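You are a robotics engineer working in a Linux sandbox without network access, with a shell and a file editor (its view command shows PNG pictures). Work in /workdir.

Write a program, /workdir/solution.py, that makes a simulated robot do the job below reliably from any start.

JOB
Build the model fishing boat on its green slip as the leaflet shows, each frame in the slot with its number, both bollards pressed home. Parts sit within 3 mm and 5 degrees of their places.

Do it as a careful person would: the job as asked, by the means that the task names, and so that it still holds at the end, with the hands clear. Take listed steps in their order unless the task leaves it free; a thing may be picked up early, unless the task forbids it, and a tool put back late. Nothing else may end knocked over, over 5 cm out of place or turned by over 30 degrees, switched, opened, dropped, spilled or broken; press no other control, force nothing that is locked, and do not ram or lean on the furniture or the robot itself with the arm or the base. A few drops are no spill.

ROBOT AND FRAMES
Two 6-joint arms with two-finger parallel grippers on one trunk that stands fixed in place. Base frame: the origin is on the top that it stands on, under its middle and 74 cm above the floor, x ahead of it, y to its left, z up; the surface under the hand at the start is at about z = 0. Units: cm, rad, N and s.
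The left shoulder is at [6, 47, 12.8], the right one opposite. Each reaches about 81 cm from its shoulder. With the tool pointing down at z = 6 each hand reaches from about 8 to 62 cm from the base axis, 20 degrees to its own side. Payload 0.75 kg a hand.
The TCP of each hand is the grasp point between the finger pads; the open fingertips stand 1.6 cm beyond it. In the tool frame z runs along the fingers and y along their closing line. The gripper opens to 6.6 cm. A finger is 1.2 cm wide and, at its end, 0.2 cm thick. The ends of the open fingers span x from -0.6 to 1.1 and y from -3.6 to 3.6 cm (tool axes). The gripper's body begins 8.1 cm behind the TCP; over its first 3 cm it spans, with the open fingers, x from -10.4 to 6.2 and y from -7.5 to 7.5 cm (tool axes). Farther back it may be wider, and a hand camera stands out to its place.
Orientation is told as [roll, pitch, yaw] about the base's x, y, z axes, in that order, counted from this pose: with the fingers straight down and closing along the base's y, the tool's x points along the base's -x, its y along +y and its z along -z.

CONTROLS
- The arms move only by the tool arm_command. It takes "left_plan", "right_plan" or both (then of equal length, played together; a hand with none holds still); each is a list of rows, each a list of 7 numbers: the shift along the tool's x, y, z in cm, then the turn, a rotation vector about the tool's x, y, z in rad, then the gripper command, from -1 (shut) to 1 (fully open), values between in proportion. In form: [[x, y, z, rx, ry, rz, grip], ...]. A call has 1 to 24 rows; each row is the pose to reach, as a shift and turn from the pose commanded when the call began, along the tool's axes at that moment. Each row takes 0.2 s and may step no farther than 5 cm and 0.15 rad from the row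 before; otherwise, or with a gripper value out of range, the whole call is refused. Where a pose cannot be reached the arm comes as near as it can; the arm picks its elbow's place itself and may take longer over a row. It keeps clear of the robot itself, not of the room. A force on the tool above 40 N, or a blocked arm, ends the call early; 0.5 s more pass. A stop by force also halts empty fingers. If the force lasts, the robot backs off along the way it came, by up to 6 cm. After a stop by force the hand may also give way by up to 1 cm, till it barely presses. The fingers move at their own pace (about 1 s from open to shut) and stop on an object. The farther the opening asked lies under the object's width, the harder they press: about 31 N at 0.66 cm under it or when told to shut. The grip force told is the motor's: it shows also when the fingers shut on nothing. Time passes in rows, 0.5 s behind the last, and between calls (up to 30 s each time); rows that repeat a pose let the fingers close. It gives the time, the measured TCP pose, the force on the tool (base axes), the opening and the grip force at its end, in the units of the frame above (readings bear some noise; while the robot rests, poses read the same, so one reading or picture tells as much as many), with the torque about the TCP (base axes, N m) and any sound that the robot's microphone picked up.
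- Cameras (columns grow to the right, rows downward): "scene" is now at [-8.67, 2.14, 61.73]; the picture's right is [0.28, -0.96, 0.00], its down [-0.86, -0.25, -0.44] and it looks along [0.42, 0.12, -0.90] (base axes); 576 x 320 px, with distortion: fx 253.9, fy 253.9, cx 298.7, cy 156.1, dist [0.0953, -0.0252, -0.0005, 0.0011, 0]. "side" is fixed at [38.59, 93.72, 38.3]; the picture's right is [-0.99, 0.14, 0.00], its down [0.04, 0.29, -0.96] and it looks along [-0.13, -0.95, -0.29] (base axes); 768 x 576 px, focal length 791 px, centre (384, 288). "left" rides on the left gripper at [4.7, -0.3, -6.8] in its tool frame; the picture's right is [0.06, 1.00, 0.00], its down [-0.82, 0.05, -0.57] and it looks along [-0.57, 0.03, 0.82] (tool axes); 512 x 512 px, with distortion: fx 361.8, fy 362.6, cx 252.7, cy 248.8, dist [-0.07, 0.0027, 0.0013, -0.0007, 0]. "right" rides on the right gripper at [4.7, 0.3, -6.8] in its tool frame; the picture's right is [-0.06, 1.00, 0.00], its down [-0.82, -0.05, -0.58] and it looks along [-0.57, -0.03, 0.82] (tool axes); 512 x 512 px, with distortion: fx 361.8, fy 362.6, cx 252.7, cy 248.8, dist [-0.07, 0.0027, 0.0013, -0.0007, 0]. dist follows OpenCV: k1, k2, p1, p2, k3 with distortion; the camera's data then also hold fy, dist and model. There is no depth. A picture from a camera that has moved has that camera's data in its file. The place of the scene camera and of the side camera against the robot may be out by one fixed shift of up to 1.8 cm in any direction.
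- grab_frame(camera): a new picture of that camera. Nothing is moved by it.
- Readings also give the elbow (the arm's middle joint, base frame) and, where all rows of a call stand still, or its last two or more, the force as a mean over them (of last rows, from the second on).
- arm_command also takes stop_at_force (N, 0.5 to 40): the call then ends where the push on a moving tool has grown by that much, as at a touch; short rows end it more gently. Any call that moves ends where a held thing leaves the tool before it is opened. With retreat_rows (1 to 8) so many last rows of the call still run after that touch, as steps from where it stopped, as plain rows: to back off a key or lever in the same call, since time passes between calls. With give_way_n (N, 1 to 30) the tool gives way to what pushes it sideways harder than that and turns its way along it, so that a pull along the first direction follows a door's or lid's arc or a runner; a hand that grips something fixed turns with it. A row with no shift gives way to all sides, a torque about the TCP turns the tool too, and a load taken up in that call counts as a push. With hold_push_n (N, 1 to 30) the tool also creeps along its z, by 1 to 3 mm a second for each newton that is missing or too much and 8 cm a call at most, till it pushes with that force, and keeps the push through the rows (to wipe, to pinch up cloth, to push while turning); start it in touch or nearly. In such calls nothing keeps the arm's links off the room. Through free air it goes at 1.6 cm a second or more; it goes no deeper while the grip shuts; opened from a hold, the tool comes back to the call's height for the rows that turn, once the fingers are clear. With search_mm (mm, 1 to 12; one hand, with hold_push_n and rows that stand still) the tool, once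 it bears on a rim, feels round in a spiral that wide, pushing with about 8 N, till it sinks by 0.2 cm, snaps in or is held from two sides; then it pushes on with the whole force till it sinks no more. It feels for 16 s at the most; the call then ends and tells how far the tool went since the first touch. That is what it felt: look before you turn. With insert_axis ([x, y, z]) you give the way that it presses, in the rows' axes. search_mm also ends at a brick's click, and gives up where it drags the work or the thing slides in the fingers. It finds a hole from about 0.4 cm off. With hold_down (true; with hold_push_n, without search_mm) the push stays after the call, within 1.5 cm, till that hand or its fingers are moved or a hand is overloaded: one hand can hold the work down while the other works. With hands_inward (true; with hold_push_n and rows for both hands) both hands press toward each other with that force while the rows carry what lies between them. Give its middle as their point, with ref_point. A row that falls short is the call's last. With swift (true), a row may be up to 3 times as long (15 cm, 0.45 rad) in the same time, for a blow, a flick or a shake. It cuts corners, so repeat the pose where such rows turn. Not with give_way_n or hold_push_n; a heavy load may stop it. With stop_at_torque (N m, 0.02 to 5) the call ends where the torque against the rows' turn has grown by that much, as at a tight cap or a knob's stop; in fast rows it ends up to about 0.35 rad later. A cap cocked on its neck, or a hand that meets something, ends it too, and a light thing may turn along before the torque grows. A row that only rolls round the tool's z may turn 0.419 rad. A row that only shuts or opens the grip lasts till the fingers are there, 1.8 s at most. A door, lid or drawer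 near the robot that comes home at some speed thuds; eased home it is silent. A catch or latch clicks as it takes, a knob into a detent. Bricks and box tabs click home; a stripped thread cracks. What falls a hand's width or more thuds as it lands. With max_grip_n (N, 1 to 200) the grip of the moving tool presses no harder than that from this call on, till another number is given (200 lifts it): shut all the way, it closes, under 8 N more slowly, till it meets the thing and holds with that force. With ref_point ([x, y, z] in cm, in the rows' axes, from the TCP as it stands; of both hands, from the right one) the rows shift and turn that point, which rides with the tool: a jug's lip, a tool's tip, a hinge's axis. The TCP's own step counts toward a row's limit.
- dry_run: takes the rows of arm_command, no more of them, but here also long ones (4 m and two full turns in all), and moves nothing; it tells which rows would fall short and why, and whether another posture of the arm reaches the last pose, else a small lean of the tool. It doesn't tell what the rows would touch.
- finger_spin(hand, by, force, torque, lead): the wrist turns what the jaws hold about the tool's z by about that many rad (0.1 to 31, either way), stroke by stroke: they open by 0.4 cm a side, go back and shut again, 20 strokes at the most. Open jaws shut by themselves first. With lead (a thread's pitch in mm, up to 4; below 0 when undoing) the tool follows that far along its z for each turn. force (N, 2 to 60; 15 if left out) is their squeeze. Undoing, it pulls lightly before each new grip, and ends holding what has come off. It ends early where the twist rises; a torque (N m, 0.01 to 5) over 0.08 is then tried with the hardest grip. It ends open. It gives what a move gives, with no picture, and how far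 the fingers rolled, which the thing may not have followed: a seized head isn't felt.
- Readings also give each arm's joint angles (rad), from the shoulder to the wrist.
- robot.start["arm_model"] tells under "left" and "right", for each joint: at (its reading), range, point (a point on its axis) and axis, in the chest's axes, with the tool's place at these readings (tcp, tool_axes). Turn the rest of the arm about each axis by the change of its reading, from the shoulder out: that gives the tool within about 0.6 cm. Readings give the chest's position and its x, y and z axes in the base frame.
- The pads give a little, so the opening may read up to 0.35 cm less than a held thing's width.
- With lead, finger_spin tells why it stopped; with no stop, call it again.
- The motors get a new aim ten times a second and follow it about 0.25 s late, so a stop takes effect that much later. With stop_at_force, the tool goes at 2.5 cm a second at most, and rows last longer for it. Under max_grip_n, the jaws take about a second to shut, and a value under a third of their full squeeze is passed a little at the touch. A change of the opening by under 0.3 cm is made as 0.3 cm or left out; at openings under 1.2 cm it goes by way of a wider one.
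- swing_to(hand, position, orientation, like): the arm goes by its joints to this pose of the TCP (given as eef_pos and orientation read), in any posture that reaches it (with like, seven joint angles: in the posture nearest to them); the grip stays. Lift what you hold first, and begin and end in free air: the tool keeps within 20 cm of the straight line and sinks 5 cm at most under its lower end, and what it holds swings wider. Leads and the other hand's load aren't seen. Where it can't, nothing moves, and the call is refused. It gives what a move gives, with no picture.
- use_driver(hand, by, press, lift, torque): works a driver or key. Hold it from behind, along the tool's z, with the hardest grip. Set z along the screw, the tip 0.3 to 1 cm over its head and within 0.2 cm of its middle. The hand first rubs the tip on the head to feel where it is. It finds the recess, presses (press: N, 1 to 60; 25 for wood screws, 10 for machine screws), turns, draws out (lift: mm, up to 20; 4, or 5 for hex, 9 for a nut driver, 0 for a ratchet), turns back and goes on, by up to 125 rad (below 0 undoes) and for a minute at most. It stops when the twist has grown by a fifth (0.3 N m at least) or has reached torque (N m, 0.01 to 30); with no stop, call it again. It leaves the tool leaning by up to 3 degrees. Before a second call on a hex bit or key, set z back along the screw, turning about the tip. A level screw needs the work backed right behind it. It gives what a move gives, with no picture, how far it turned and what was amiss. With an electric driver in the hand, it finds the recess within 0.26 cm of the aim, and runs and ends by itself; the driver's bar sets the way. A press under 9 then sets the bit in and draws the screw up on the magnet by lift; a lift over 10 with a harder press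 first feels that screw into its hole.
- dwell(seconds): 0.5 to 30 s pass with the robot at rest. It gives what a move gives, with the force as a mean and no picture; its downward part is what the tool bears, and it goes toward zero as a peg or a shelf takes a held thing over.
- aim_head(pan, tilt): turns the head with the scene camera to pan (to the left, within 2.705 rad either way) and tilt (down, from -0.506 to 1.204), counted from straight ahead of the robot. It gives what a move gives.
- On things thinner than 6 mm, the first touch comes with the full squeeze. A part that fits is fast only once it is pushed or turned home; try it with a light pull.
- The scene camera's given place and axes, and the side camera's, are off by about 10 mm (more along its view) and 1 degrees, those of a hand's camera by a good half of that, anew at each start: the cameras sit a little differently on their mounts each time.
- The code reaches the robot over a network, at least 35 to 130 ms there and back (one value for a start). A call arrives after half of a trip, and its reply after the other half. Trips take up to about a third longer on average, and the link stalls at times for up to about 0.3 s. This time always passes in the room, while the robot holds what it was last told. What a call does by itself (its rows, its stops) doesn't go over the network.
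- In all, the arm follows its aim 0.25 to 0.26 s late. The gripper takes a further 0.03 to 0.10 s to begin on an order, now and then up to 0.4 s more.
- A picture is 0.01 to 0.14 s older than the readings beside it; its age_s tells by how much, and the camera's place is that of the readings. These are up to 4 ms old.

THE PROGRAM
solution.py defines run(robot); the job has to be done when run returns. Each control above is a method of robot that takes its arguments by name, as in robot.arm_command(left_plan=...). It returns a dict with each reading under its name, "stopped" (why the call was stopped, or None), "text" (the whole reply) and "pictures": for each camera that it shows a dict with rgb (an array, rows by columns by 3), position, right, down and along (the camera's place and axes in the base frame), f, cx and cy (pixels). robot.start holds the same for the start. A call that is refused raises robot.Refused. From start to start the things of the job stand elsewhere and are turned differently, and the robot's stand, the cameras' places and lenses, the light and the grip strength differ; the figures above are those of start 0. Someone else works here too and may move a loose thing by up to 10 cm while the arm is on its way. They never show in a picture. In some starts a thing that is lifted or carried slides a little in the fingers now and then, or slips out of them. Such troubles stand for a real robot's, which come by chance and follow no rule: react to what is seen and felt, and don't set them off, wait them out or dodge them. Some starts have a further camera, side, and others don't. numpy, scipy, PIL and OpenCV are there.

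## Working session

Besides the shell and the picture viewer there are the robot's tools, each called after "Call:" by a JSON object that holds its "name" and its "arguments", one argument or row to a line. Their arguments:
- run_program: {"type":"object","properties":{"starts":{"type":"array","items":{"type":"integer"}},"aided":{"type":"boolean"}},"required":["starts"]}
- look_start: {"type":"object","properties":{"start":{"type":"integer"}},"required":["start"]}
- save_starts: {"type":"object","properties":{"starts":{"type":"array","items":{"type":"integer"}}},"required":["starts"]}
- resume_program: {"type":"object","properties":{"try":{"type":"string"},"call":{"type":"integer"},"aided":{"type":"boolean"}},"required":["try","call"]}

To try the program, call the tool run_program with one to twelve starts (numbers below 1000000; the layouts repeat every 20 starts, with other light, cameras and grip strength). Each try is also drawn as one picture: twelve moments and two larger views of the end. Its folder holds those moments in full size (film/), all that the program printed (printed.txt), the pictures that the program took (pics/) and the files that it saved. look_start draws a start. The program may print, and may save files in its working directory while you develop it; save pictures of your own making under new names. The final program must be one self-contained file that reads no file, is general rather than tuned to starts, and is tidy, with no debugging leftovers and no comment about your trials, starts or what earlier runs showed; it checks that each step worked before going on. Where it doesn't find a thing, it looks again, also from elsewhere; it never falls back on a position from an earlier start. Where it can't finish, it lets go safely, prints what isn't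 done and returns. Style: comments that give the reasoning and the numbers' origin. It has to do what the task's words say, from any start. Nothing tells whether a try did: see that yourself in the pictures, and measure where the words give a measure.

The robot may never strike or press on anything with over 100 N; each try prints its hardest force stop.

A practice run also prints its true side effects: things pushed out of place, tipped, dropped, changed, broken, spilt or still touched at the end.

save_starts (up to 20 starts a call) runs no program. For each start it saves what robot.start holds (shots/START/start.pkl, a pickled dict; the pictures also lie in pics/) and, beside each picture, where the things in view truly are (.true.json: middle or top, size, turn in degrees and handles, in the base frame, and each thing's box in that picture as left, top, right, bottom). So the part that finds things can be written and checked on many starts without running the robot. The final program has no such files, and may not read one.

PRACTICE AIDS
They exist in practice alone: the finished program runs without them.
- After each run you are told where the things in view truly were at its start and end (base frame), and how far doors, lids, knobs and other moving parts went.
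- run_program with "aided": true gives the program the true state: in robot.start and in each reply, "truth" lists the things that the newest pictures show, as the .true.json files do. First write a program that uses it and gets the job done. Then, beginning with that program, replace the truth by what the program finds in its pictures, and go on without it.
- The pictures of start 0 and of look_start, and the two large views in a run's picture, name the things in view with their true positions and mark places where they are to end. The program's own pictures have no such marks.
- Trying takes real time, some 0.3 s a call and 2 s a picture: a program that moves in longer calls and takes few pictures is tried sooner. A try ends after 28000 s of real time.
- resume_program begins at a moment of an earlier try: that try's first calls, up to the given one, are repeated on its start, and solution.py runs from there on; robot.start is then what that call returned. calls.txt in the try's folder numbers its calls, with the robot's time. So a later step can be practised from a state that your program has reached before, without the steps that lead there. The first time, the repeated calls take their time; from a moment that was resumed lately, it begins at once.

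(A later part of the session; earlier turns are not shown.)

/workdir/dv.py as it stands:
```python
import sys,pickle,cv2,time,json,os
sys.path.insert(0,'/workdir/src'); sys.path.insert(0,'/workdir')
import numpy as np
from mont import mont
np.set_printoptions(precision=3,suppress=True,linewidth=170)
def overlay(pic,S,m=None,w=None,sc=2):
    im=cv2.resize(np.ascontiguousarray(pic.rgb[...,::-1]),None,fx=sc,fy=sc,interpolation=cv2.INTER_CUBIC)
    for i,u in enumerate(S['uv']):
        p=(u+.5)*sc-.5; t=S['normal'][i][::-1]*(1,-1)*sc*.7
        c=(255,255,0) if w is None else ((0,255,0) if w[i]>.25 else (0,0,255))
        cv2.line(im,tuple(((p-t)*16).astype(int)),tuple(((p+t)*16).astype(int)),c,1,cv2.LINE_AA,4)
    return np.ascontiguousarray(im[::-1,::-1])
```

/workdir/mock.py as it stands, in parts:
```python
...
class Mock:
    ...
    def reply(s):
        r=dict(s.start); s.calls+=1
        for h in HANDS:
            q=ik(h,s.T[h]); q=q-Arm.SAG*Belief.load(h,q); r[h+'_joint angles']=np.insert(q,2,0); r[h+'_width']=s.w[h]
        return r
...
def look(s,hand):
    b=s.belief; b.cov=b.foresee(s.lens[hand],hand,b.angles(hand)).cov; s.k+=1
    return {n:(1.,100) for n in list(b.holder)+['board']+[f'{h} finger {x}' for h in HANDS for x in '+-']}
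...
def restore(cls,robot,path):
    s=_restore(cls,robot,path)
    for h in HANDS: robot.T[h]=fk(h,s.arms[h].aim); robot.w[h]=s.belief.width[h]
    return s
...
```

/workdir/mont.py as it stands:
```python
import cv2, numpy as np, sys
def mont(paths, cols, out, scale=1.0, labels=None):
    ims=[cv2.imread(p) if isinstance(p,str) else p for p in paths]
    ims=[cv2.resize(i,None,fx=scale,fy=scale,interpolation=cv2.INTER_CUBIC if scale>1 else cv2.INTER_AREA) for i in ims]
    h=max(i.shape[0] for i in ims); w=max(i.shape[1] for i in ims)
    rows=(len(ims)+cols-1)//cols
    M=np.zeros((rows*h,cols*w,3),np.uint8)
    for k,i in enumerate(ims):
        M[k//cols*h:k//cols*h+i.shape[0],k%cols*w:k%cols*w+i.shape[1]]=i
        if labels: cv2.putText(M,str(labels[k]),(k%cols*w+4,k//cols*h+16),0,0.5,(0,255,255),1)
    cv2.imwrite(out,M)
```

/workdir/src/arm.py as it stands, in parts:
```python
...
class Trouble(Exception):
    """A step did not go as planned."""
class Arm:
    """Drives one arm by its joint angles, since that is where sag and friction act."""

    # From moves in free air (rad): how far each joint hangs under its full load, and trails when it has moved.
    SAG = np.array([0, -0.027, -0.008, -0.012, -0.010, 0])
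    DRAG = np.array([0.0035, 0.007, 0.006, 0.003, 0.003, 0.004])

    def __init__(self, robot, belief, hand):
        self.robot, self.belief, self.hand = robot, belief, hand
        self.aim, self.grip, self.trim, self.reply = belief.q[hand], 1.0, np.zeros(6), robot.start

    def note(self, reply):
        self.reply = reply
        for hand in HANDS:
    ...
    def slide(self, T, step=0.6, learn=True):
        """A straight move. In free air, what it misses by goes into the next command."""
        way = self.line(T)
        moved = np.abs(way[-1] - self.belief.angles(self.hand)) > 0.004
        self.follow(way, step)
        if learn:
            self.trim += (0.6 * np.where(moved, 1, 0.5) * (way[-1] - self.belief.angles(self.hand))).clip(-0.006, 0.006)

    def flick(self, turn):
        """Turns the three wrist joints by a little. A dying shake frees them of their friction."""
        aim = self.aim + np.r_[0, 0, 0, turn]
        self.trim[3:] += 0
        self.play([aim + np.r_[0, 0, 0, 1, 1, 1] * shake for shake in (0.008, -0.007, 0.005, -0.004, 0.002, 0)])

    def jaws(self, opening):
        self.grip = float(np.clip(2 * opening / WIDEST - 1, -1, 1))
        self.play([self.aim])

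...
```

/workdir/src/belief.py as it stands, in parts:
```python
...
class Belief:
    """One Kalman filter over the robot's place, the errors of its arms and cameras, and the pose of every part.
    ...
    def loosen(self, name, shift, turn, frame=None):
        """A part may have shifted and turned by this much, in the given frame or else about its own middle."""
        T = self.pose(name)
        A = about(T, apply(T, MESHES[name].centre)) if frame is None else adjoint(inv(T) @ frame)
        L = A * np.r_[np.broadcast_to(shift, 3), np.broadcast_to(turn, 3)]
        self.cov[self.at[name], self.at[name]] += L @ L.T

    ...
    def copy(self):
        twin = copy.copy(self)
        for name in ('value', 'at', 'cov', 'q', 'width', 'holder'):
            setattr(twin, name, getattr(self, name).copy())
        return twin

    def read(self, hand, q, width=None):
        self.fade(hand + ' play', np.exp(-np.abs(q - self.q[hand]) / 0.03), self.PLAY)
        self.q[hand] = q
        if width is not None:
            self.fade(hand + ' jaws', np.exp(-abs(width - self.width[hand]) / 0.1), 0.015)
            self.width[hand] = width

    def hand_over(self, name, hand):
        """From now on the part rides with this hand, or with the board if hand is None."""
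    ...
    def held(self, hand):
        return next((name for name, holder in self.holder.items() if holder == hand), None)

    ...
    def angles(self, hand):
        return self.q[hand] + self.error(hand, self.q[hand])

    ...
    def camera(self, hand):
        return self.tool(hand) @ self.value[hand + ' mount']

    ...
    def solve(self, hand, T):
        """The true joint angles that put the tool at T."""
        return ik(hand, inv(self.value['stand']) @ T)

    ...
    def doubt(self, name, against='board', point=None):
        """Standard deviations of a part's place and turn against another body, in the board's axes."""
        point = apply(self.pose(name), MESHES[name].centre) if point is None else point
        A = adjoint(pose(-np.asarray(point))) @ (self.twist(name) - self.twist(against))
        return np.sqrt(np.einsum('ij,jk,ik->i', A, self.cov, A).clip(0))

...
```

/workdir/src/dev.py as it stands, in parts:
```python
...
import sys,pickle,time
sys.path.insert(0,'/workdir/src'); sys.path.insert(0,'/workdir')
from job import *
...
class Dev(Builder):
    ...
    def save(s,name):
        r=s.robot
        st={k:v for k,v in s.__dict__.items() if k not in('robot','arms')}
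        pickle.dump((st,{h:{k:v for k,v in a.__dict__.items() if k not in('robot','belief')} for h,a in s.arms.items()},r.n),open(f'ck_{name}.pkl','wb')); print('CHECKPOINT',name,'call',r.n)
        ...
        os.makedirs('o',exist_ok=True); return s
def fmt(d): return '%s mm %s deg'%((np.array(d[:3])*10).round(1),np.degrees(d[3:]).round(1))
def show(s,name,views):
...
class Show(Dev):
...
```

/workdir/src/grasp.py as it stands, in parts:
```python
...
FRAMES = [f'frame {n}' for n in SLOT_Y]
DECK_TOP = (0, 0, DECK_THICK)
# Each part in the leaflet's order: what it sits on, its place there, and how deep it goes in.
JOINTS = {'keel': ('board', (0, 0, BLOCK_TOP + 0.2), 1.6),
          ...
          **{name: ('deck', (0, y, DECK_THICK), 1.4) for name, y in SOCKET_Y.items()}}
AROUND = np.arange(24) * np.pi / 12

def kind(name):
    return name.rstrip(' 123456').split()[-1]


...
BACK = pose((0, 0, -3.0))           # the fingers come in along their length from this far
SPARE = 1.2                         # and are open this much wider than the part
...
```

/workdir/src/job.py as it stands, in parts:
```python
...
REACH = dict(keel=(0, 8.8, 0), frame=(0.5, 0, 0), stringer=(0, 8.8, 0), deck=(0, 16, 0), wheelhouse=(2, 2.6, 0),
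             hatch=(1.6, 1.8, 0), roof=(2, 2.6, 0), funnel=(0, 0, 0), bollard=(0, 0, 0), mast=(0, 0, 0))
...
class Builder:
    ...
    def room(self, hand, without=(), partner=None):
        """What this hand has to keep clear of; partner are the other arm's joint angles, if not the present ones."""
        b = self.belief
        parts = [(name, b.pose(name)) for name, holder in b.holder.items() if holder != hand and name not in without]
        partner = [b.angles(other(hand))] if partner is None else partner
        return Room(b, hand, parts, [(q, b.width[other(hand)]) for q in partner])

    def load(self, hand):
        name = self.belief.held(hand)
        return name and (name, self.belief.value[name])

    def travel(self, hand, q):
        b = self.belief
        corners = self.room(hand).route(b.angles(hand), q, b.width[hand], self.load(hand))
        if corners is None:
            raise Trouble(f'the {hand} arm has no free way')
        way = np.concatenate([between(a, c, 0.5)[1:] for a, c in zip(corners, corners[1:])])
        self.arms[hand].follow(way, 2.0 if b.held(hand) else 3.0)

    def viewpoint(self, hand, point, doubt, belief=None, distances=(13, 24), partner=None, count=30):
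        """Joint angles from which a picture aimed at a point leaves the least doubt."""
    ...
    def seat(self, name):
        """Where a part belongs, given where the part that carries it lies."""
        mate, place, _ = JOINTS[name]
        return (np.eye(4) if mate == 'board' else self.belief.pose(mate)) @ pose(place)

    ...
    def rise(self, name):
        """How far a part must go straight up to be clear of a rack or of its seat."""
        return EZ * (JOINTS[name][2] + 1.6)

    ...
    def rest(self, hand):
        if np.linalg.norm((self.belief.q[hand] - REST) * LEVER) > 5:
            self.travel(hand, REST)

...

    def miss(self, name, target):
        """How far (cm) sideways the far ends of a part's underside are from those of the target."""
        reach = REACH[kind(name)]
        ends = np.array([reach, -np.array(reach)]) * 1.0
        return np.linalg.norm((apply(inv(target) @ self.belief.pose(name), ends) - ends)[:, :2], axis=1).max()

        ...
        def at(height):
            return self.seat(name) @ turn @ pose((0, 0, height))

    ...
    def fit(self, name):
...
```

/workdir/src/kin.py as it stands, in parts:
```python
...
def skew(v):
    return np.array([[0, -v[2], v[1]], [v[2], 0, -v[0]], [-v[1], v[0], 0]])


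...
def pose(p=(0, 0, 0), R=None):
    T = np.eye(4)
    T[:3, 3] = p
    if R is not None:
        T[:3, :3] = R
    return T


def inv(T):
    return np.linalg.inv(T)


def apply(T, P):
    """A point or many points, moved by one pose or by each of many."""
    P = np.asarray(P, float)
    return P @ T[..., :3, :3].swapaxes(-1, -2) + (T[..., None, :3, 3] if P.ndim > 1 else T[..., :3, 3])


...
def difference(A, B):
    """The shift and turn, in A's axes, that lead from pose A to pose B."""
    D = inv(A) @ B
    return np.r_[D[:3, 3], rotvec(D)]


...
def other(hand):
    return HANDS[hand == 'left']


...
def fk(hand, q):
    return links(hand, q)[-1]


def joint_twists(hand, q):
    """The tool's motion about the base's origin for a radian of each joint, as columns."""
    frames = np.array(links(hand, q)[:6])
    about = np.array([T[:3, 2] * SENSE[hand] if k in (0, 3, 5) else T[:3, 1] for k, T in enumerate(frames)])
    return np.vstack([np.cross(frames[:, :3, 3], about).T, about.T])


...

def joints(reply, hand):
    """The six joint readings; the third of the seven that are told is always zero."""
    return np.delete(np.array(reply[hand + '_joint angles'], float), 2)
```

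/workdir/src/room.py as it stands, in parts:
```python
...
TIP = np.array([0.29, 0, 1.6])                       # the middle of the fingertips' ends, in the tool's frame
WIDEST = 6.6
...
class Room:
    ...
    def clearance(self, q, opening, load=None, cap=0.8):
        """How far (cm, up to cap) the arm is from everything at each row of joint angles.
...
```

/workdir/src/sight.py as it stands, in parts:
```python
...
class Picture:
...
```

View /workdir/v/a.png

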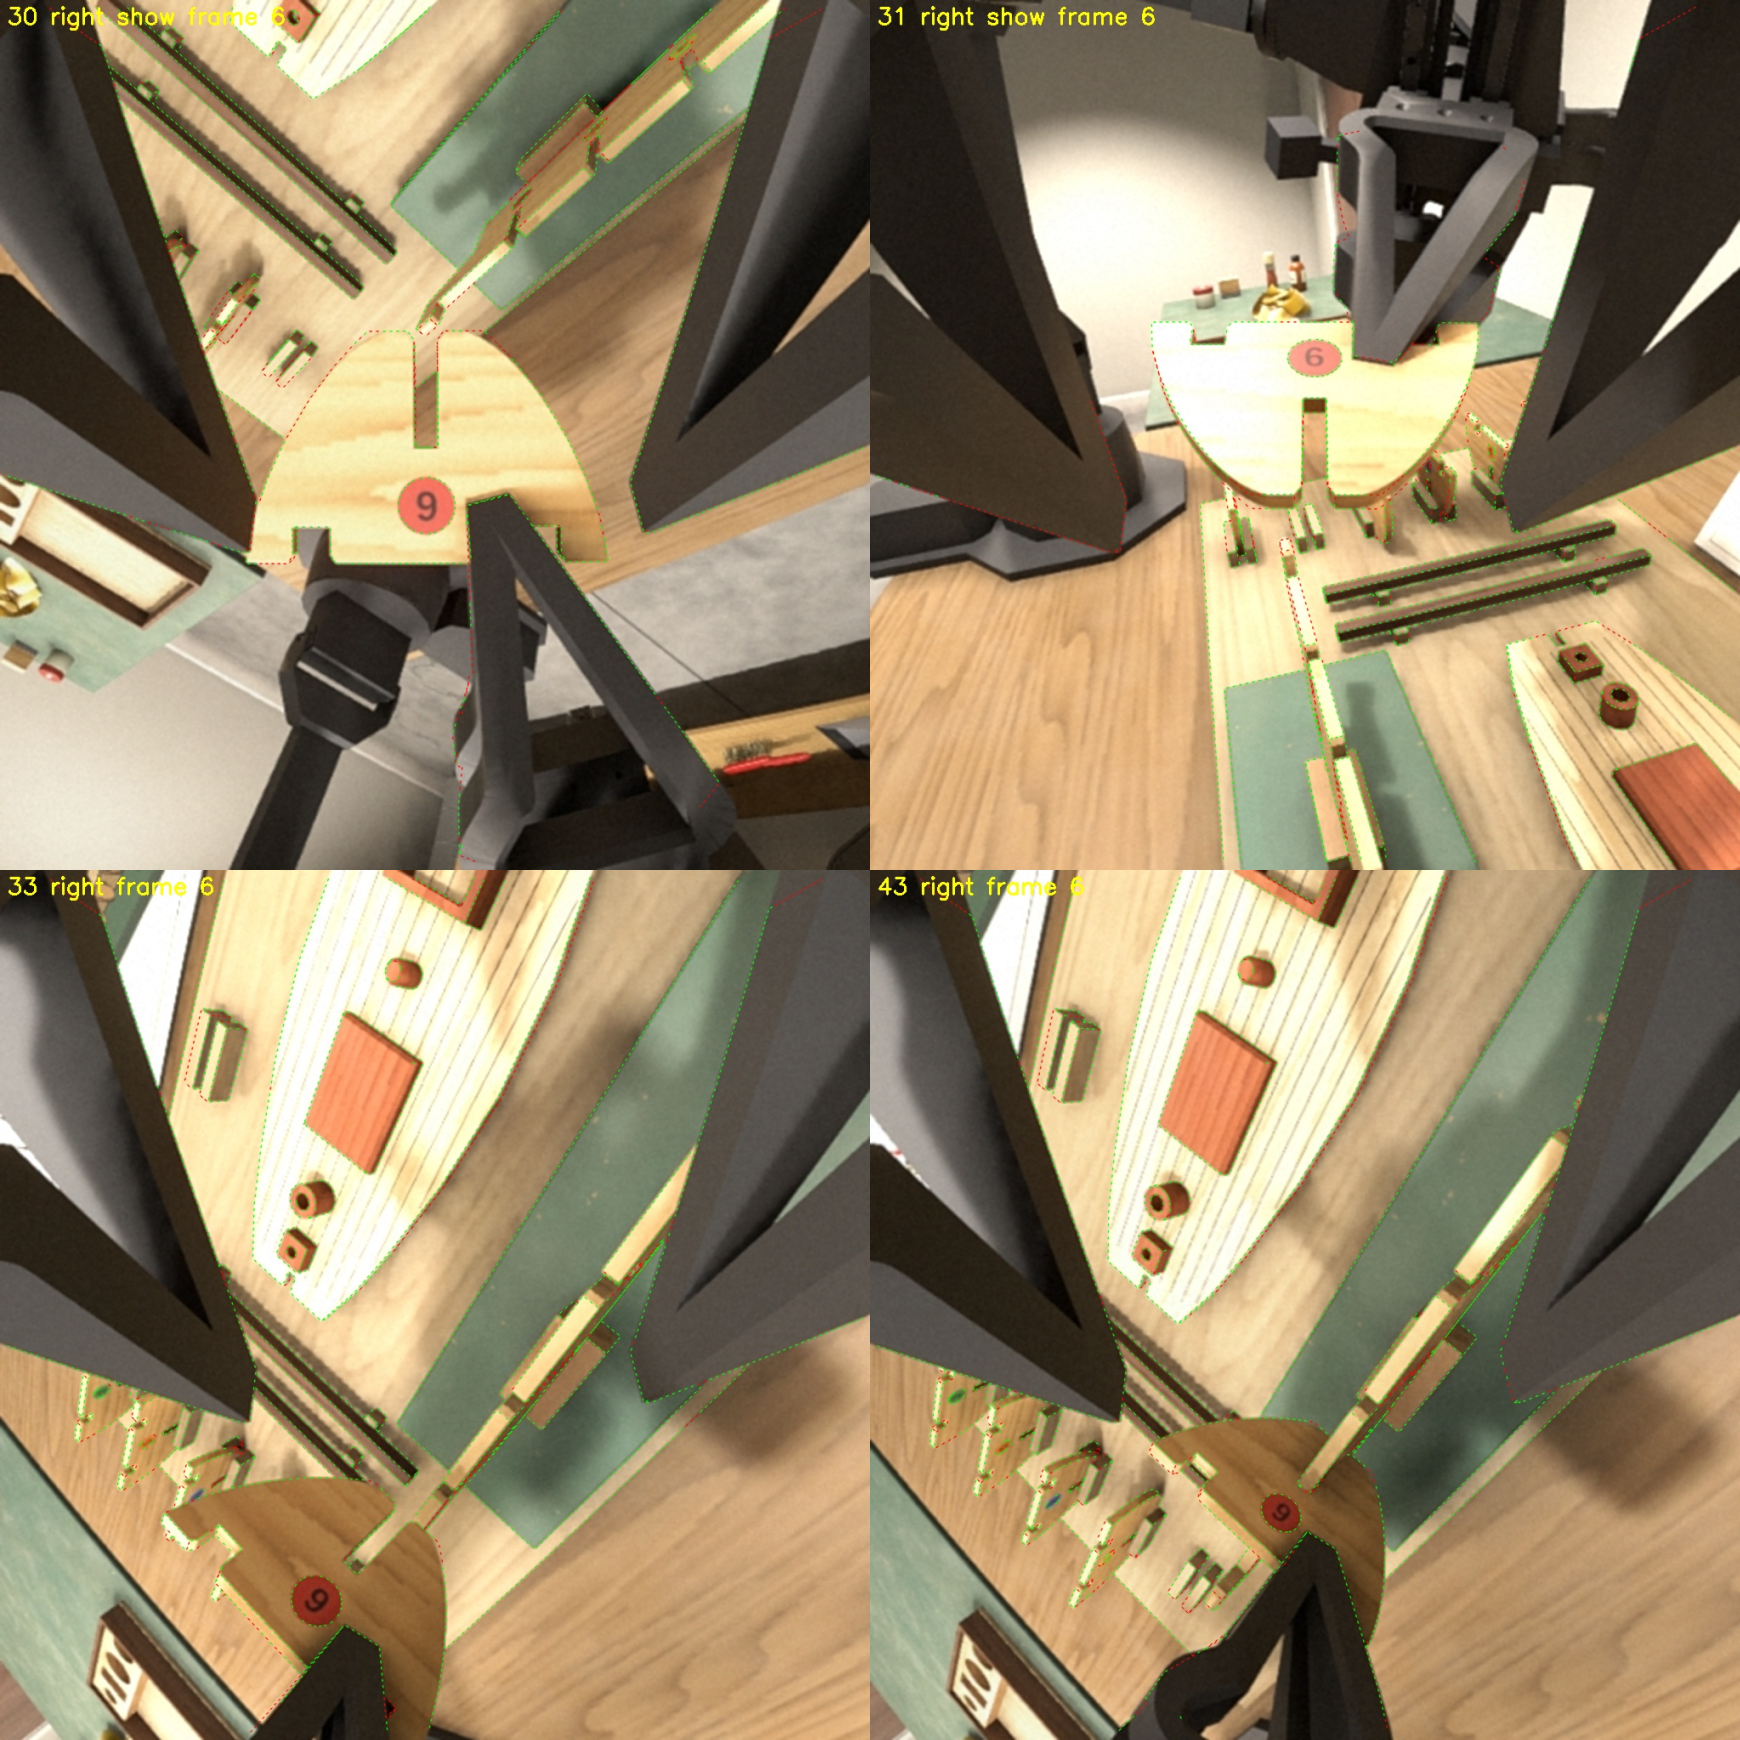

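```bash
cd /workdir && cat > t7.py <<'E'
import os; os.environ['OMP_NUM_THREADS']='1'
from dv import *
from dev import *
import glob
r=glob.glob(f'runs/{int(sys.argv[1]):03d}_start*')[0]
for k in eval(sys.argv[2]):
    data,hand,b=pickle.load(open(f'{r}/o/{k:03d}.pkl','rb')); name=b.held('left') or b.held('right')
    if not name: continue
    mate=JOINTS[name][0]; rel=lambda: (inv(b.pose(mate)) if mate!='board' else np.eye(4))@b.pose(name)@pose(MESHES[name].centre)
    T=rel(); d0=b.doubt(name,mate); b.see(Picture(data),hand); print(k,hand,name,fmt(difference(T,rel())),(d0[:3]*10).round(1),(b.doubt(name,mate)[:3]*10).round(1), (b.value[b.holder[name]+' play']*1e3).round(1))
E
python t7.py 14 "range(29,44)"; python t7.py 13 "range(27,62)"
```

```text
29 left frame 6 [-0.6 -0.5  0.9] mm [-0.4 -0.1  0. ] deg [1.9 1.  1.2] [0.7 0.3 0.8] [-1.6  0.6 -0.7 -0.3  0.4  0.2]
30 right frame 6 [ 0.5 -1.1  0.7] mm [-0.3 -0.6 -0.3] deg [1.  0.9 1.2] [0.4 0.5 0.4] [ 0.3  0.6 -0.4 -1.1  0.6 -0.4]
31 right frame 6 [ 3.  -0.7 -0.6] mm [ 0.5  0.1 -1.2] deg [1.  0.7 1. ] [0.5 1.3 0.8] [-0.3  3.3 -1.7  0.9  4.7 -3.9]
32 left frame 6 [ 1.5 -0.5  1. ] mm [0.  0.6 0.1] deg [0.8 1.1 1.2] [0.2 0.4 0.4] [-1.4 -0.5 -1.6 -0.1 -0.4  0.1]
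33 right frame 6 [-0.7 -0.1 -0.2] mm [ 0.2 -0.1 -0. ] deg [0.2 0.5 0.5] [0.2 0.4 0.4] [-0.6 -0.1 -1.3  0.6 -0.1  0.1]
34 right frame 6 [-0.1 -0.9  0.6] mm [-0.1 -0.1 -0.1] deg [0.4 0.7 0.6] [0.2 0.4 0.4] [ 0.  -0.2 -1.7  0.5 -1.4 -0.2]
35 right frame 6 [0.4 0.3 0. ] mm [ 0.1 -0.1  0. ] deg [0.3 0.4 0.4] [0.2 0.3 0.3] [-0.6 -0.1 -1.5 -0.4 -1.1 -0.3]
36 right frame 6 [-0.1 -0.1 -0.3] mm [ 0.1 -0.  -0. ] deg [0.4 0.3 0.4] [0.2 0.3 0.3] [-0.4  0.6 -1.2 -0.4 -1.4 -0.5]
37 right frame 6 [-0.2 -0.1  0. ] mm [ 0.1 -0.  -0. ] deg [0.3 0.4 0.4] [0.2 0.3 0.3] [ 0.1  0.6 -1.2 -0.2 -1.2 -0.5]
38 right frame 6 [-0.1 -0.2  0.1] mm [ 0. -0. -0.] deg [0.2 0.5 0.4] [0.2 0.3 0.3] [ 0.6  0.6 -1.2 -0.3 -1.  -0.6]
39 right frame 6 [-0.1 -0.2 -0. ] mm [ 0. -0. -0.] deg [0.3 0.4 0.3] [0.2 0.3 0.3] [ 0.9  0.7 -1.2 -0.4 -1.1 -0.6]
40 right frame 6 [ 0.1 -0.1 -0.1] mm [0.1 0.1 0. ] deg [0.4 0.7 0.6] [0.2 0.3 0.3] [ 1.1  0.8 -0.5 -0.4 -0.8 -0.5]
41 right frame 6 [0.5 0.1 0.2] mm [ 0.1  0.  -0. ] deg [0.4 0.7 0.8] [0.2 0.4 0.4] [ 1.   0.2 -0.4 -0.7  0.1 -0.2]
42 right frame 6 [-0.6  0.   0.1] mm [-0.2 -0.8  0.1] deg [0.5 0.8 0.7] [0.2 0.4 0.6] [ 0.9  0.1 -0.5 -0.6  0.1  0.1]
43 right frame 6 [0.5 0.5 0.4] mm [ 0.5 -0.4  0.5] deg [0.6 0.7 0.8] [0.2 0.4 0.5] [ 0.3  0.  -0.5 -1.1  0.4  0.2]
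29 left frame 6 [-1.1 -0.5  1.2] mm [0.5 0.2 0.2] deg [1.8 1.  1.1] [0.6 0.2 0.8] [-2.  -0.1 -1.4 -0.6 -0.  -0.1]
30 left frame 6 [ 0.5 -0.8  0.4] mm [-0.1 -0.3 -0.1] deg [0.9 0.8 0.9] [0.2 0.3 0.3] [ 0.   0.4 -1.3 -1.2 -1.5 -0.6]
31 right frame 6 [0.2 0.1 0.3] mm [ 0.2 -0.3 -0. ] deg [0.3 0.4 0.4] [0.2 0.3 0.3] [-0.6  0.3 -1.6 -0.8 -1.3 -0.8]
32 right frame 6 [-0.3 -0.6  0.2] mm [-0.1 -0.2 -0.1] deg [0.5 0.7 0.7] [0.2 0.3 0.3] [ 0.2  0.4 -1.3 -0.3 -1.2 -0.8]
33 right frame 6 [0.4 0.2 0.2] mm [ 0.1 -0.2 -0. ] deg [0.3 0.5 0.4] [0.2 0.3 0.3] [-0.1  0.3 -1.3 -1.6 -0.5 -0.7]
34 right frame 6 [-0.1 -0.1 -0.2] mm [-0. -0.  0.] deg [0.3 0.4 0.3] [0.2 0.3 0.3] [-0.2  0.6 -1.4 -1.  -0.7 -0.5]
35 right frame 6 [ 0.1 -0.3  0.2] mm [-0.1 -0.1 -0. ] deg [0.3 0.4 0.3] [0.2 0.3 0.3] [-0.2  0.6 -1.7 -1.1 -1.2 -0.5]
36 right frame 6 [-0.2 -0.  -0.1] mm [ 0. -0. -0.] deg [0.2 0.4 0.3] [0.1 0.3 0.3] [ 0.1  0.7 -1.7 -0.8 -1.  -0.4]
37 right frame 6 [ 0.5 -0.3  0.3] mm [-0.  -0.2  0. ] deg [0.4 0.7 0.6] [0.2 0.3 0.3] [-0.2  0.8 -1.6 -1.3 -1.3 -0.3]
38 right frame 6 [-0.1 -0.3  0.1] mm [-0.   0.1  0. ] deg [0.4 0.7 0.7] [0.2 0.3 0.4] [ 0.2  0.6 -1.  -1.4 -0.7 -0.2]
39 right frame 6 [ 0.1 -0.2 -0.1] mm [0.  0.  0.1] deg [0.5 0.8 0.8] [0.2 0.3 0.4] [ 0.4  0.9 -0.4 -1.3 -0.6 -0.3]
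40 right frame 6 [-0.9 -0.1  0.2] mm [-0.1 -1.2  0.1] deg [0.4 0.8 0.8] [0.2 0.5 0.7] [ 0.8  0.3 -0.8 -2.9  0.5  0.8]
41 right frame 6 [ 0.6 -0.3  0.6] mm [-0.1 -0.2  0.1] deg [0.7 0.8 0.9] [0.2 0.5 0.6] [-0.3 -0.1 -1.5 -1.9 -0.2  1.1]
42 right frame 6 [-0.7 -0.1  0.1] mm [0.2 0.1 0. ] deg [0.5 0.8 0.8] [0.2 0.5 0.7] [ 1.2 -0.4 -1.1 -1.2  0.4  2.7]
47 left frame 1 [-0.6  0.6 -0.2] mm [0.2 0.8 0.4] deg [1.8 1.  1.3] [0.6 0.6 1.2] [ 0.3  1.3 -0.7 -0.6 -0.8  0.7]
48 right frame 1 [-0.2 -0.3  0.7] mm [-0.  -0.3 -0. ] deg [1.  1.1 1.2] [0.5 0.8 0.6] [ 0.8  0.1 -0.3  0.2 -0.3 -0.2]
49 right frame 1 [0.8 0.1 1.2] mm [ 0.1 -0.8  0. ] deg [0.5 0.8 0.6] [0.5 0.8 0.7] [ 3.3 -2.5  2.5 -5.3 -8.3  3.3]
50 right frame 1 [-0.3 -1.1  0.7] mm [-2.1  0.9 -0.1] deg [1.6 1.1 0.9] [0.6 1.1 1. ] [-0.1 -0.2 -0.4  0.3 -0.8 -0.2]
51 right frame 1 [ 0.3 -0.5  2.1] mm [0.6 0.4 0. ] deg [1.  1.1 1.4] [0.5 0.2 0.6] [ 1.7  0.2 -0.1 -1.3  2.4  0.1]
52 left frame 1 [-1.5 -0.6 -1.4] mm [ 0.2  2.3 -0.2] deg [0.7 0.6 0.8] [0.8 0.5 0.7] [ 1.6  0.5 -0.  -1.1  2.3  0.4]
53 left frame 1 [-1.   0.6  0.3] mm [ 0.9 -1.7  0.8] deg [0.9 0.8 0.9] [0.4 0.3 0.4] [ 0.5  0.4  0.7 -0.2  1.5  0.1]
54 left frame 1 [ 0.2 -0.3 -0. ] mm [ 0.1 -0.2  0.1] deg [0.5 0.4 0.5] [0.4 0.3 0.3] [ 0.8  0.4  0.5 -0.2  0.4 -0.1]
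55 left frame 1 [-0.1  0.3  0.5] mm [ 0.   0.  -0.1] deg [0.4 0.4 0.4] [0.3 0.2 0.3] [ 0.7 -0.1  0.4 -0.3  1.6  0. ]
56 left frame 1 [0.1 0.1 0.3] mm [ 0.3 -0.2 -0.1] deg [0.6 0.7 0.8] [0.4 0.3 0.4] [ 0.7 -0.3  0.1 -0.2  1.1 -0.1]
57 left frame 1 [ 0.2 -0.1  0.3] mm [-0.   0.1  0.1] deg [0.5 0.7 0.8] [0.4 0.3 0.4] [ 0.1  1.2 -0.  -0.5 -0.6  0. ]
58 left frame 1 [-0.1 -0.1  0. ] mm [0.2 0.  0.1] deg [0.6 0.7 0.8] [0.4 0.3 0.5] [-0.5  1.4 -0.6 -1.7 -1.1 -0. ]
59 left frame 1 [-0.3  0.4 -0.7] mm [ 0.2 -0.1 -0.1] deg [0.6 0.7 0.8] [0.4 0.3 0.5] [-1.5  1.8  0.1 -1.1 -1.4  0.1]
60 left frame 1 [-0.  -0.4  0.3] mm [-0.2  0.2  0.2] deg [0.6 0.7 0.9] [0.4 0.3 0.6] [-1.7  0.8 -0.4 -0.9 -1.2  0.2]
61 left frame 1 [0.  0.  0.2] mm [ 0.3 -0.   0. ] deg [0.5 0.5 0.7] [0.4 0.3 0.6] [-1.8  0.4 -0.4 -0.8 -1.   0.2]
```

```bash
cd /workdir && cat > t8.py <<'E'
import os; os.environ['OMP_NUM_THREADS']='1'
from dv import *
from dev import *
import glob
r=glob.glob(f'runs/{int(sys.argv[1]):03d}_start*')[0]; k=int(sys.argv[2]); ims=[]
for f in (1,4):
    data,hand,b=pickle.load(open(f'{r}/o/{k:03d}.pkl','rb')); pic=Picture(data); print(data['age_s'],b.q[hand],Belief.load(hand,b.q[hand]))
    for h in HANDS:
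        s=b.at[h+' play']; b.cov[s,s]+=np.diag((f-1)**2*b.PLAY**2)
    C=b.camera(hand); sup=b.see(pic,hand); print(fmt(difference(C,b.camera(hand))),[(b.value[h+' play']*1e3).round(1) for h in HANDS],b.value[hand+' jaws']); print({n:(round(float(a),2),int(c)) for n,(a,c) in sup.items()})
    ims.append(overlay(pic,*b.seen))
mont(ims,2,'v/a.png',.9)
E
python t8.py 14 31
```

```text
0.048 [ 1.14   0.239  1.326  0.246  1.15  -0.335] [ 0.     0.683  0.91  -0.222  0.401  0.   ]
[ 0.4 -0.3 -0.2] mm [ 0.1  0.  -0. ] deg [array([-0.3,  3.3, -1.7,  0.9,  4.7, -3.9]), array([ 0.6, -0.3,  0.7, -0.3,  0.5, -0.2])] [-0.008  0.009]
{'board': (0.96, 367), 'keel': (0.84, 160), 'deck': (0.98, 122), 'frame 1': (1.0, 24), 'frame 6': (0.75, 283), 'frame 4': (0.82, 11), 'frame 2': (0.54, 26), 'frame 5': (0.78, 37), 'stringer 1': (0.99, 154), 'stringer 2': (0.99, 142), 'left finger +': (0.5, 28), 'left finger -': (0.55, 58), 'right finger +': (0.09, 64), 'right finger -': (0.87, 102)}
0.048 [ 1.14   0.239  1.326  0.246  1.15  -0.335] [ 0.     0.683  0.91  -0.222  0.401  0.   ]
[ 0.5 -0.5 -0.3] mm [ 0.   0.  -0.1] deg [array([ 0.1,  4.3, -2.1,  1.7,  5.9, -6.6]), array([ 1.2, -1.5,  3. , -0.9, -0.9,  0.1])] [-0.009  0.008]
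{'board': (0.96, 367), 'keel': (0.85, 162), 'deck': (0.98, 122), 'frame 1': (1.0, 24), 'frame 6': (0.75, 282), 'frame 4': (0.82, 11), 'frame 2': (0.52, 27), 'frame 5': (0.78, 36), 'stringer 1': (0.99, 154), 'stringer 2': (0.99, 142), 'left finger +': (0.59, 27), 'left finger -': (0.58, 57), 'right finger +': (0.08, 65), 'right finger -': (0.87, 101)}
```

View /workdir/v/a.png

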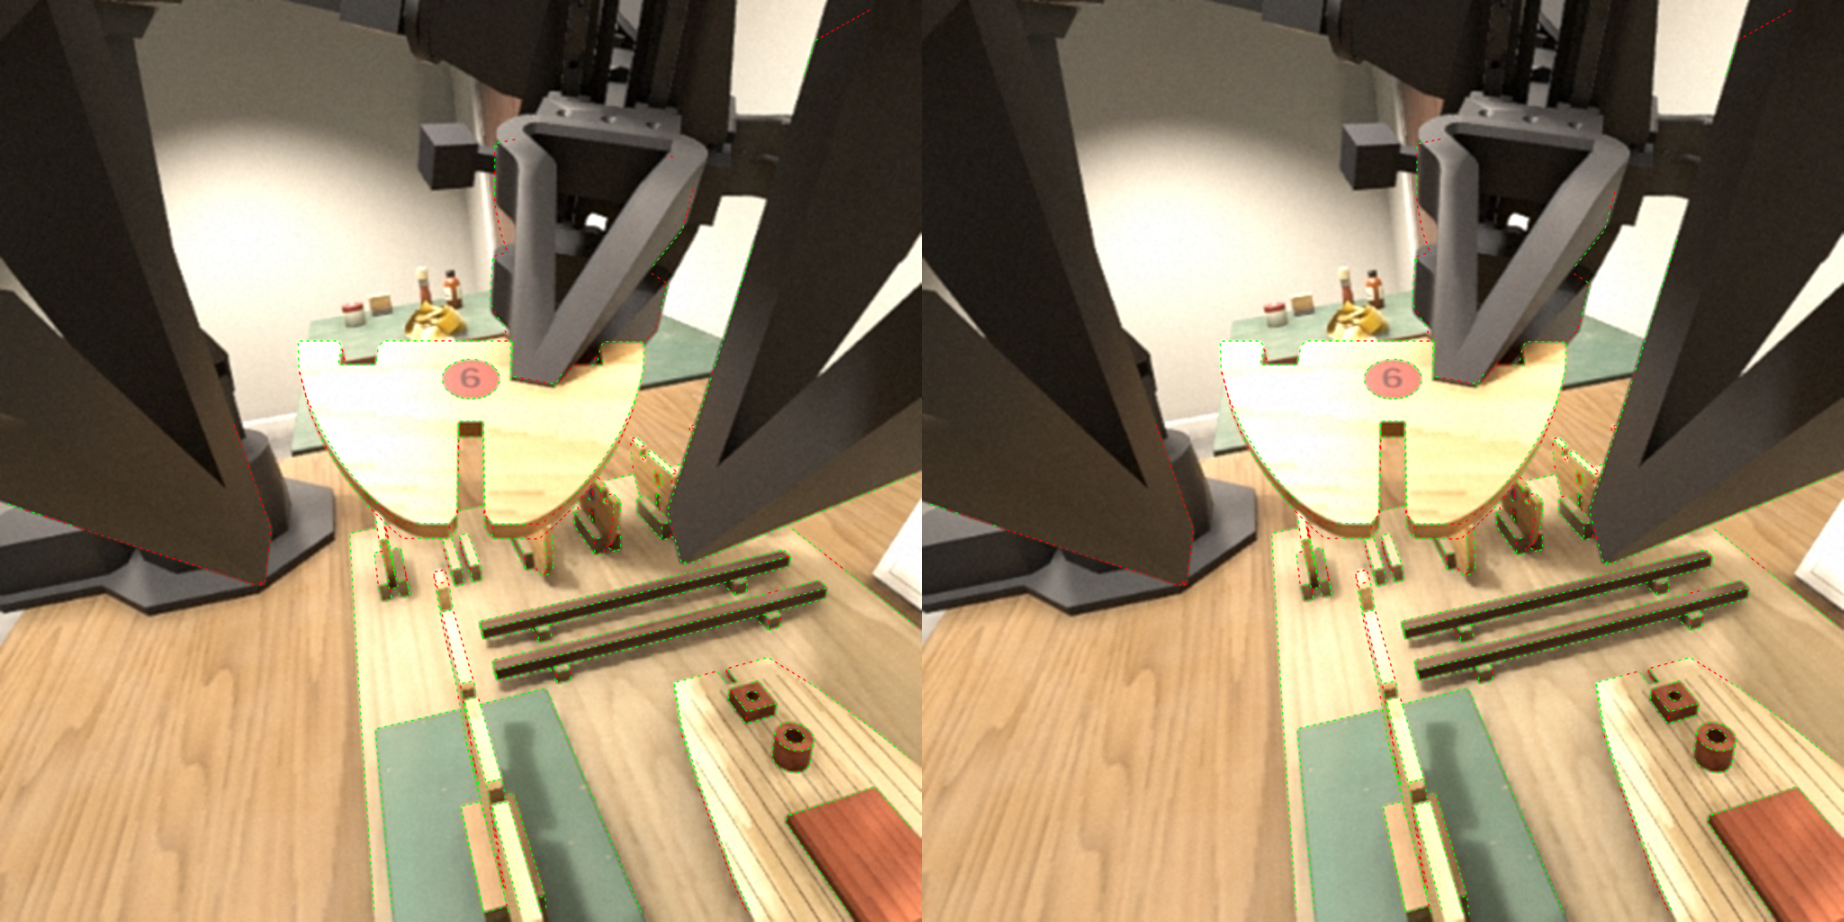

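```bash
cd /workdir && python - <<'E'
import re
s=open('src/kin.py').read()
i=s.index('def joints(')
s=s[:i]+'''def joints(reply, hand):
    """The six joint angles; the third of the seven that are told is always zero.

    They are told in steps of 1.5 mrad, but the tool's place to 0.1 mm, so that is used to refine them."""
    q = np.delete(np.array(reply[hand + '_joint angles'], float), 2)
    J, place = joint_twists(hand, q), fk(hand, q)[:3, 3]
    J = J[:3] - skew(place) @ J[3:]
    return q + J.T @ np.linalg.solve(J @ J.T + (0.01 / 0.0005) ** 2 * np.eye(3), reply[hand + '_eef_pos'] - place)
'''
open('src/kin.py','w').write(s)
s=open('mock.py').read()
s=s.replace("r[h+'_width']=s.w[h]","r[h+'_width']=s.w[h]; r[h+'_eef_pos']=fk(h,q)[:3,3]")
open('mock.py','w').write(s)
s=open('src/arm.py').read()
s=s.replace("[0.0035, 0.007, 0.006, 0.003, 0.003, 0.004]","[0.004, 0.009, 0.006, 0.0025, 0.002, 0.004]")
i=s.index('    def flick'); j=s.index('    def jaws')
s=s[:i]+s[j:]
open('src/arm.py','w').write(s)
s=open('src/job.py').read()
i=s.index('    def miss('); j=s.index('    def fmt(')
s=s[:i]+'''    def sway(self, name, belief):
        """How uncertain (cm) the places where a part meets its seat are, mainly sideways."""
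        ends = apply(belief.pose(name), np.outer((1, -1), REACH[kind(name)]))
        return max(np.linalg.norm(belief.doubt(name, JOINTS[name][0], end) * (1, 1, 0.3, 1, 1, 0)) for end in ends)

    def watch(self, eye, name, way, tries=3):
        """The free hand looks at a part in the other's fingers till its place against its seat is sure."""
        b, hand = self.belief, other(eye)
        self.arms[eye].jaws(WIDEST)
        for _ in range(tries):
            # A view that can tell the part's place all by itself is wanted, since the part may slip later on.
            later = b.copy()
            later.loosen(name, 0.05, 0.01)
            point = apply(b.pose(name), (0, 0, -0.8))
            self.travel(eye, self.viewpoint(eye, point, lambda seen: self.sway(name, seen), later, partner=way))
            self.look(eye)
            print('  sway %.2f' % (10 * self.sway(name, b)))
            if self.sway(name, b) < 0.05:
                break

    def put(self, hand, name, turn):
        b, arm, eye = self.belief, self.arms[hand], other(hand)
        mate, _, rims = JOINTS[name]
        ends = np.outer((1, -1), REACH[kind(name)])

        def tool(height):
            return self.seat(name) @ turn @ pose((0, 0, height)) @ inv(b.value[name])

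        def off():
            """How far the ends of the part are beside their places, and the heights of the lower and the higher."""
            d = apply(inv(self.seat(name) @ turn) @ b.pose(name), ends) - ends
            print('      off', (d * 10).round(1).tolist(), arm.reply[hand + '_contact_force'])
            return np.linalg.norm(d[:, :2], axis=1).max(), d[:, 2].min(), d[:, 2].max()

        def press(height):
            arm.slide(tool(height), 0.3, False)
            b.loosen(name, 0.03, 0.01, b.tool(hand) @ pose(TIP))
            self.look(eye)
            return off()[2]

        way = b.solve(hand, np.array([tool(rims[0] + 1.6), tool(0), tool(0) @ BACK]))
        if self.room(eye, [name], way).clearance(b.angles(eye)[None], WIDEST, None, 3)[0] < 2.9:
            self.rest(eye)
        self.travel(hand, way[0])
        self.look(hand)
        self.watch(eye, name, way)
        for rim in rims:
            for peck in range(14):
                arm.slide(tool(rim + 0.4), 0.3)
                if peck == 0:
                    self.look(eye)
                if off()[0] < 0.1 + 0.01 * peck and press(rim - 0.55) < rim - 0.25:
                    break
                arm.slide(tool(rim + 1.2), 0.3, False)
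            else:
                raise Trouble('it does not go in')
        if press(-0.3) > 0.25:
            raise Trouble('it does not go down')
        arm.slide(b.tool(hand), learn=False)
        b.hand_over(name, None)
        arm.jaws(min(b.width[hand] + SPARE, WIDEST))
        b.loosen(name, 0.05, 0.015)
        arm.slide(b.tool(hand) @ BACK, 1.0)
        self.look(eye)
        self.look(hand)
        print('seated', name, self.fmt(difference(self.seat(name) @ turn, b.pose(name))), b.doubt(name, mate).round(3))

'''+s[j:]
s=s.replace("EZ * (JOINTS[name][2] + 1.6)","EZ * (JOINTS[name][2][0] + 1.6)")
open('src/job.py','w').write(s)
s=open('src/grasp.py').read()
i=s.index("# Each part in the leaflet"); j=s.index('AROUND =')
s=s[:i]+'''# Each part in the leaflet's order: what it sits on, its place there, and at what heights above that it has to slip in.
# A frame's own slot goes over the keel first, and halfway down it enters the keel's slot.
JOINTS = {'keel': ('board', (0, 0, BLOCK_TOP + 0.2), (1.6,)),
          **{f'frame {n}': ('keel', (0, y, KEEL_HEIGHT - FRAME_HEIGHT), (5.2, 2.6)) for n, y in SLOT_Y.items()},
          'stringer 1': ('keel', (-NOTCH_X, 2.2, KEEL_HEIGHT - 0.82), (0.82,)),
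          'stringer 2': ('keel', (NOTCH_X, 2.2, KEEL_HEIGHT - 0.82), (0.82,)),
          'deck': ('keel', (0, 0, KEEL_HEIGHT), (1.35,)),
          'wheelhouse': ('deck', (0, PLINTH_Y, DECK_THICK), (0.7,)),
          'hatch': ('deck', (0, COAMING_Y, 0.9), (0.8,)),
          'funnel': ('deck', (0, PEG_Y, DECK_THICK), (1.3,)),
          'roof': ('wheelhouse', (0, 0, 3.4), (0.8,)),
          **{f'bollard {n}': ('deck', (0, y, 0.51), (0.69,)) for n, y in enumerate(PAD_Y, 1)},
          **{name: ('deck', (0, y, DECK_THICK), (1.4,)) for name, y in SOCKET_Y.items()}}
'''+s[j:]
open('src/grasp.py','w').write(s)
E
cat > solution.py <<'E'
import sys; sys.path.insert(0,'/workdir/src')
from dev import *
def run(robot):
    s=Show.restore(robot,'/workdir/runs/012_start5/ck_e.pkl'); b=s.belief
    try:
      for name in FRAMES[::-1]+['stringer 2','stringer 1','deck']:
        s.tag=name; s.fit(name); s.save(name.replace(' ',''))
    finally: print(' \n'*1500)
E
python mock.py 5 2>&1 | grep -v '^ *$' | tail -22
```

```text
      off [[-1.5, -0.1, 10.0], [-1.3, -0.1, 9.0]] [-0.1, -0.2, -0.7]
      off [[-1.2, -0.2, 11.3], [-1.0, -0.2, 10.9]] [-0.1, -0.2, -0.7]
      off [[0.7, 0.3, 2.3], [0.4, 0.3, 2.2]] [-0.1, -0.2, -0.7]
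      off [[-1.3, -0.3, -3.3], [-1.1, -0.3, -3.5]] [-0.1, -0.2, -0.7]
seated stringer 1 [-1.3 -1.9  2.2] mm [-0.6 -0.2  0. ] deg [0.011 0.024 0.06  0.008 0.013 0.002]
CHECKPOINT stringer1 call 326
plan deck right 0.72 put 0.34 [ 0.  -4.6  1. ] [ 0.  0. -1.] [1. 0. 0.]
at grasp [2.  2.3 2. ] mm [-0.1 -0.2  0.1] deg
width 4.29 0.1
in hand [2.  2.3 2. ] mm [-0.1 -0.2  0.1] deg
SHOWN deck 142
SHOWN deck 143
  sway 0.38
      off [[2.9, -1.8, 18.2], [0.2, -1.8, 17.7]] [-0.3, -0.4, 0.1]
      off [[2.7, -1.0, 15.3], [0.3, -1.0, 16.3]] [-0.3, -0.4, 0.1]
      off [[1.4, -0.5, 11.7], [-0.0, -0.5, 14.4]] [-0.3, -0.4, 0.1]
      off [[0.6, -0.2, 15.2], [0.1, -0.2, 16.3]] [-0.3, -0.4, 0.1]
      off [[-3.4, 0.6, 9.7], [-0.6, 0.7, 9.0]] [-0.3, -0.4, 0.1]
      off [[0.3, -0.1, -3.9], [0.1, -0.1, -3.5]] [-0.3, -0.4, 0.1]
seated deck [-1.1  1.7  2.1] mm [ 0.5 -0.3  0.4] deg [0.013 0.018 0.028 0.002 0.003 0.001]
CHECKPOINT deck call 357
layout 5 calls 295 rows 2958 cpu 23
```

Call:
{"name": "resume_program", "arguments": {
  "try": "012_start5",
  "call": 62
}}

```text
start 5: the program ran to its end; ended at 1019 s after 433 calls; force stops 0; side effects: none; picture: runs/016_start5/film.png
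truly, at the start (base frame, cm): boat keel middle [46.3, -0.1, 5.4], turned -90.0 degrees; red dot frame middle [25.7, 33.5, 3.5], turned 0.0 degrees; orange dot frame middle [41.3, 33.5, 3.5], turned 0.0 degrees; yellow dot frame middle [30.9, 33.5, 3.5], turned 0.0 degrees; green dot frame middle [46.5, 33.5, 3.5], turned 0.0 degrees; blue dot frame middle [36.1, 33.5, 3.5], turned 0.0 degrees; purple dot frame middle [20.5, 33.5, 3.5], turned 0.0 degrees; deck stringer middle [35.5, 20.8, 2.2], turned 0.0 degrees; deck stringer middle [35.5, 24.4, 2.2], turned 0.0 degrees; boat deck middle [36.7, 0.0, 2.7], turned -90.0 degrees; white wheelhouse middle [45.0, -22.7, 3.0], turned -99.0 degrees; wheelhouse roof middle [48.4, -39.5, 1.5], turned 132.0 degrees; hatch cover middle [34.5, -27.7, 1.8], turned 140.0 degrees; boat funnel middle [28.4, -37.5, 3.8], turned -1.0 degrees; tall mast middle [25.0, -22.5, 7.2], turned -90.0 degrees; short mast middle [25.0, -27.5, 5.4], turned -90.0 degrees
truly, at the end (base frame, cm): boat keel middle [23.0, -0.1, 7.6], turned -90.0 degrees; red dot frame middle [23.0, 11.0, 8.1], turned -89.0 degrees; orange dot frame middle [23.0, 6.6, 8.1], turned -89.0 degrees; yellow dot frame middle [23.0, 2.2, 8.1], turned -89.0 degrees; green dot frame middle [23.0, -2.2, 8.1], turned -89.0 degrees; blue dot frame middle [23.0, -6.6, 8.1], turned -88.0 degrees; purple dot frame middle [23.0, -11.0, 8.1], turned 90.0 degrees; deck stringer middle [20.4, 2.1, 10.3], turned -90.0 degrees; deck stringer middle [25.6, 2.3, 10.3], turned -90.0 degrees; boat deck middle [23.0, 0.0, 11.6], turned -90.0 degrees; white wheelhouse middle [45.0, -22.7, 3.0], turned -99.0 degrees; wheelhouse roof middle [48.4, -39.5, 1.5], turned 132.0 degrees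; hatch cover middle [34.5, -27.8, 1.8], turned 140.0 degrees; boat funnel middle [28.4, -37.5, 3.8], turned -1.0 degrees; tall mast middle [25.0, -22.5, 7.2], turned -90.0 degrees; short mast middle [25.0, -27.5, 5.4], turned -90.0 degrees
```

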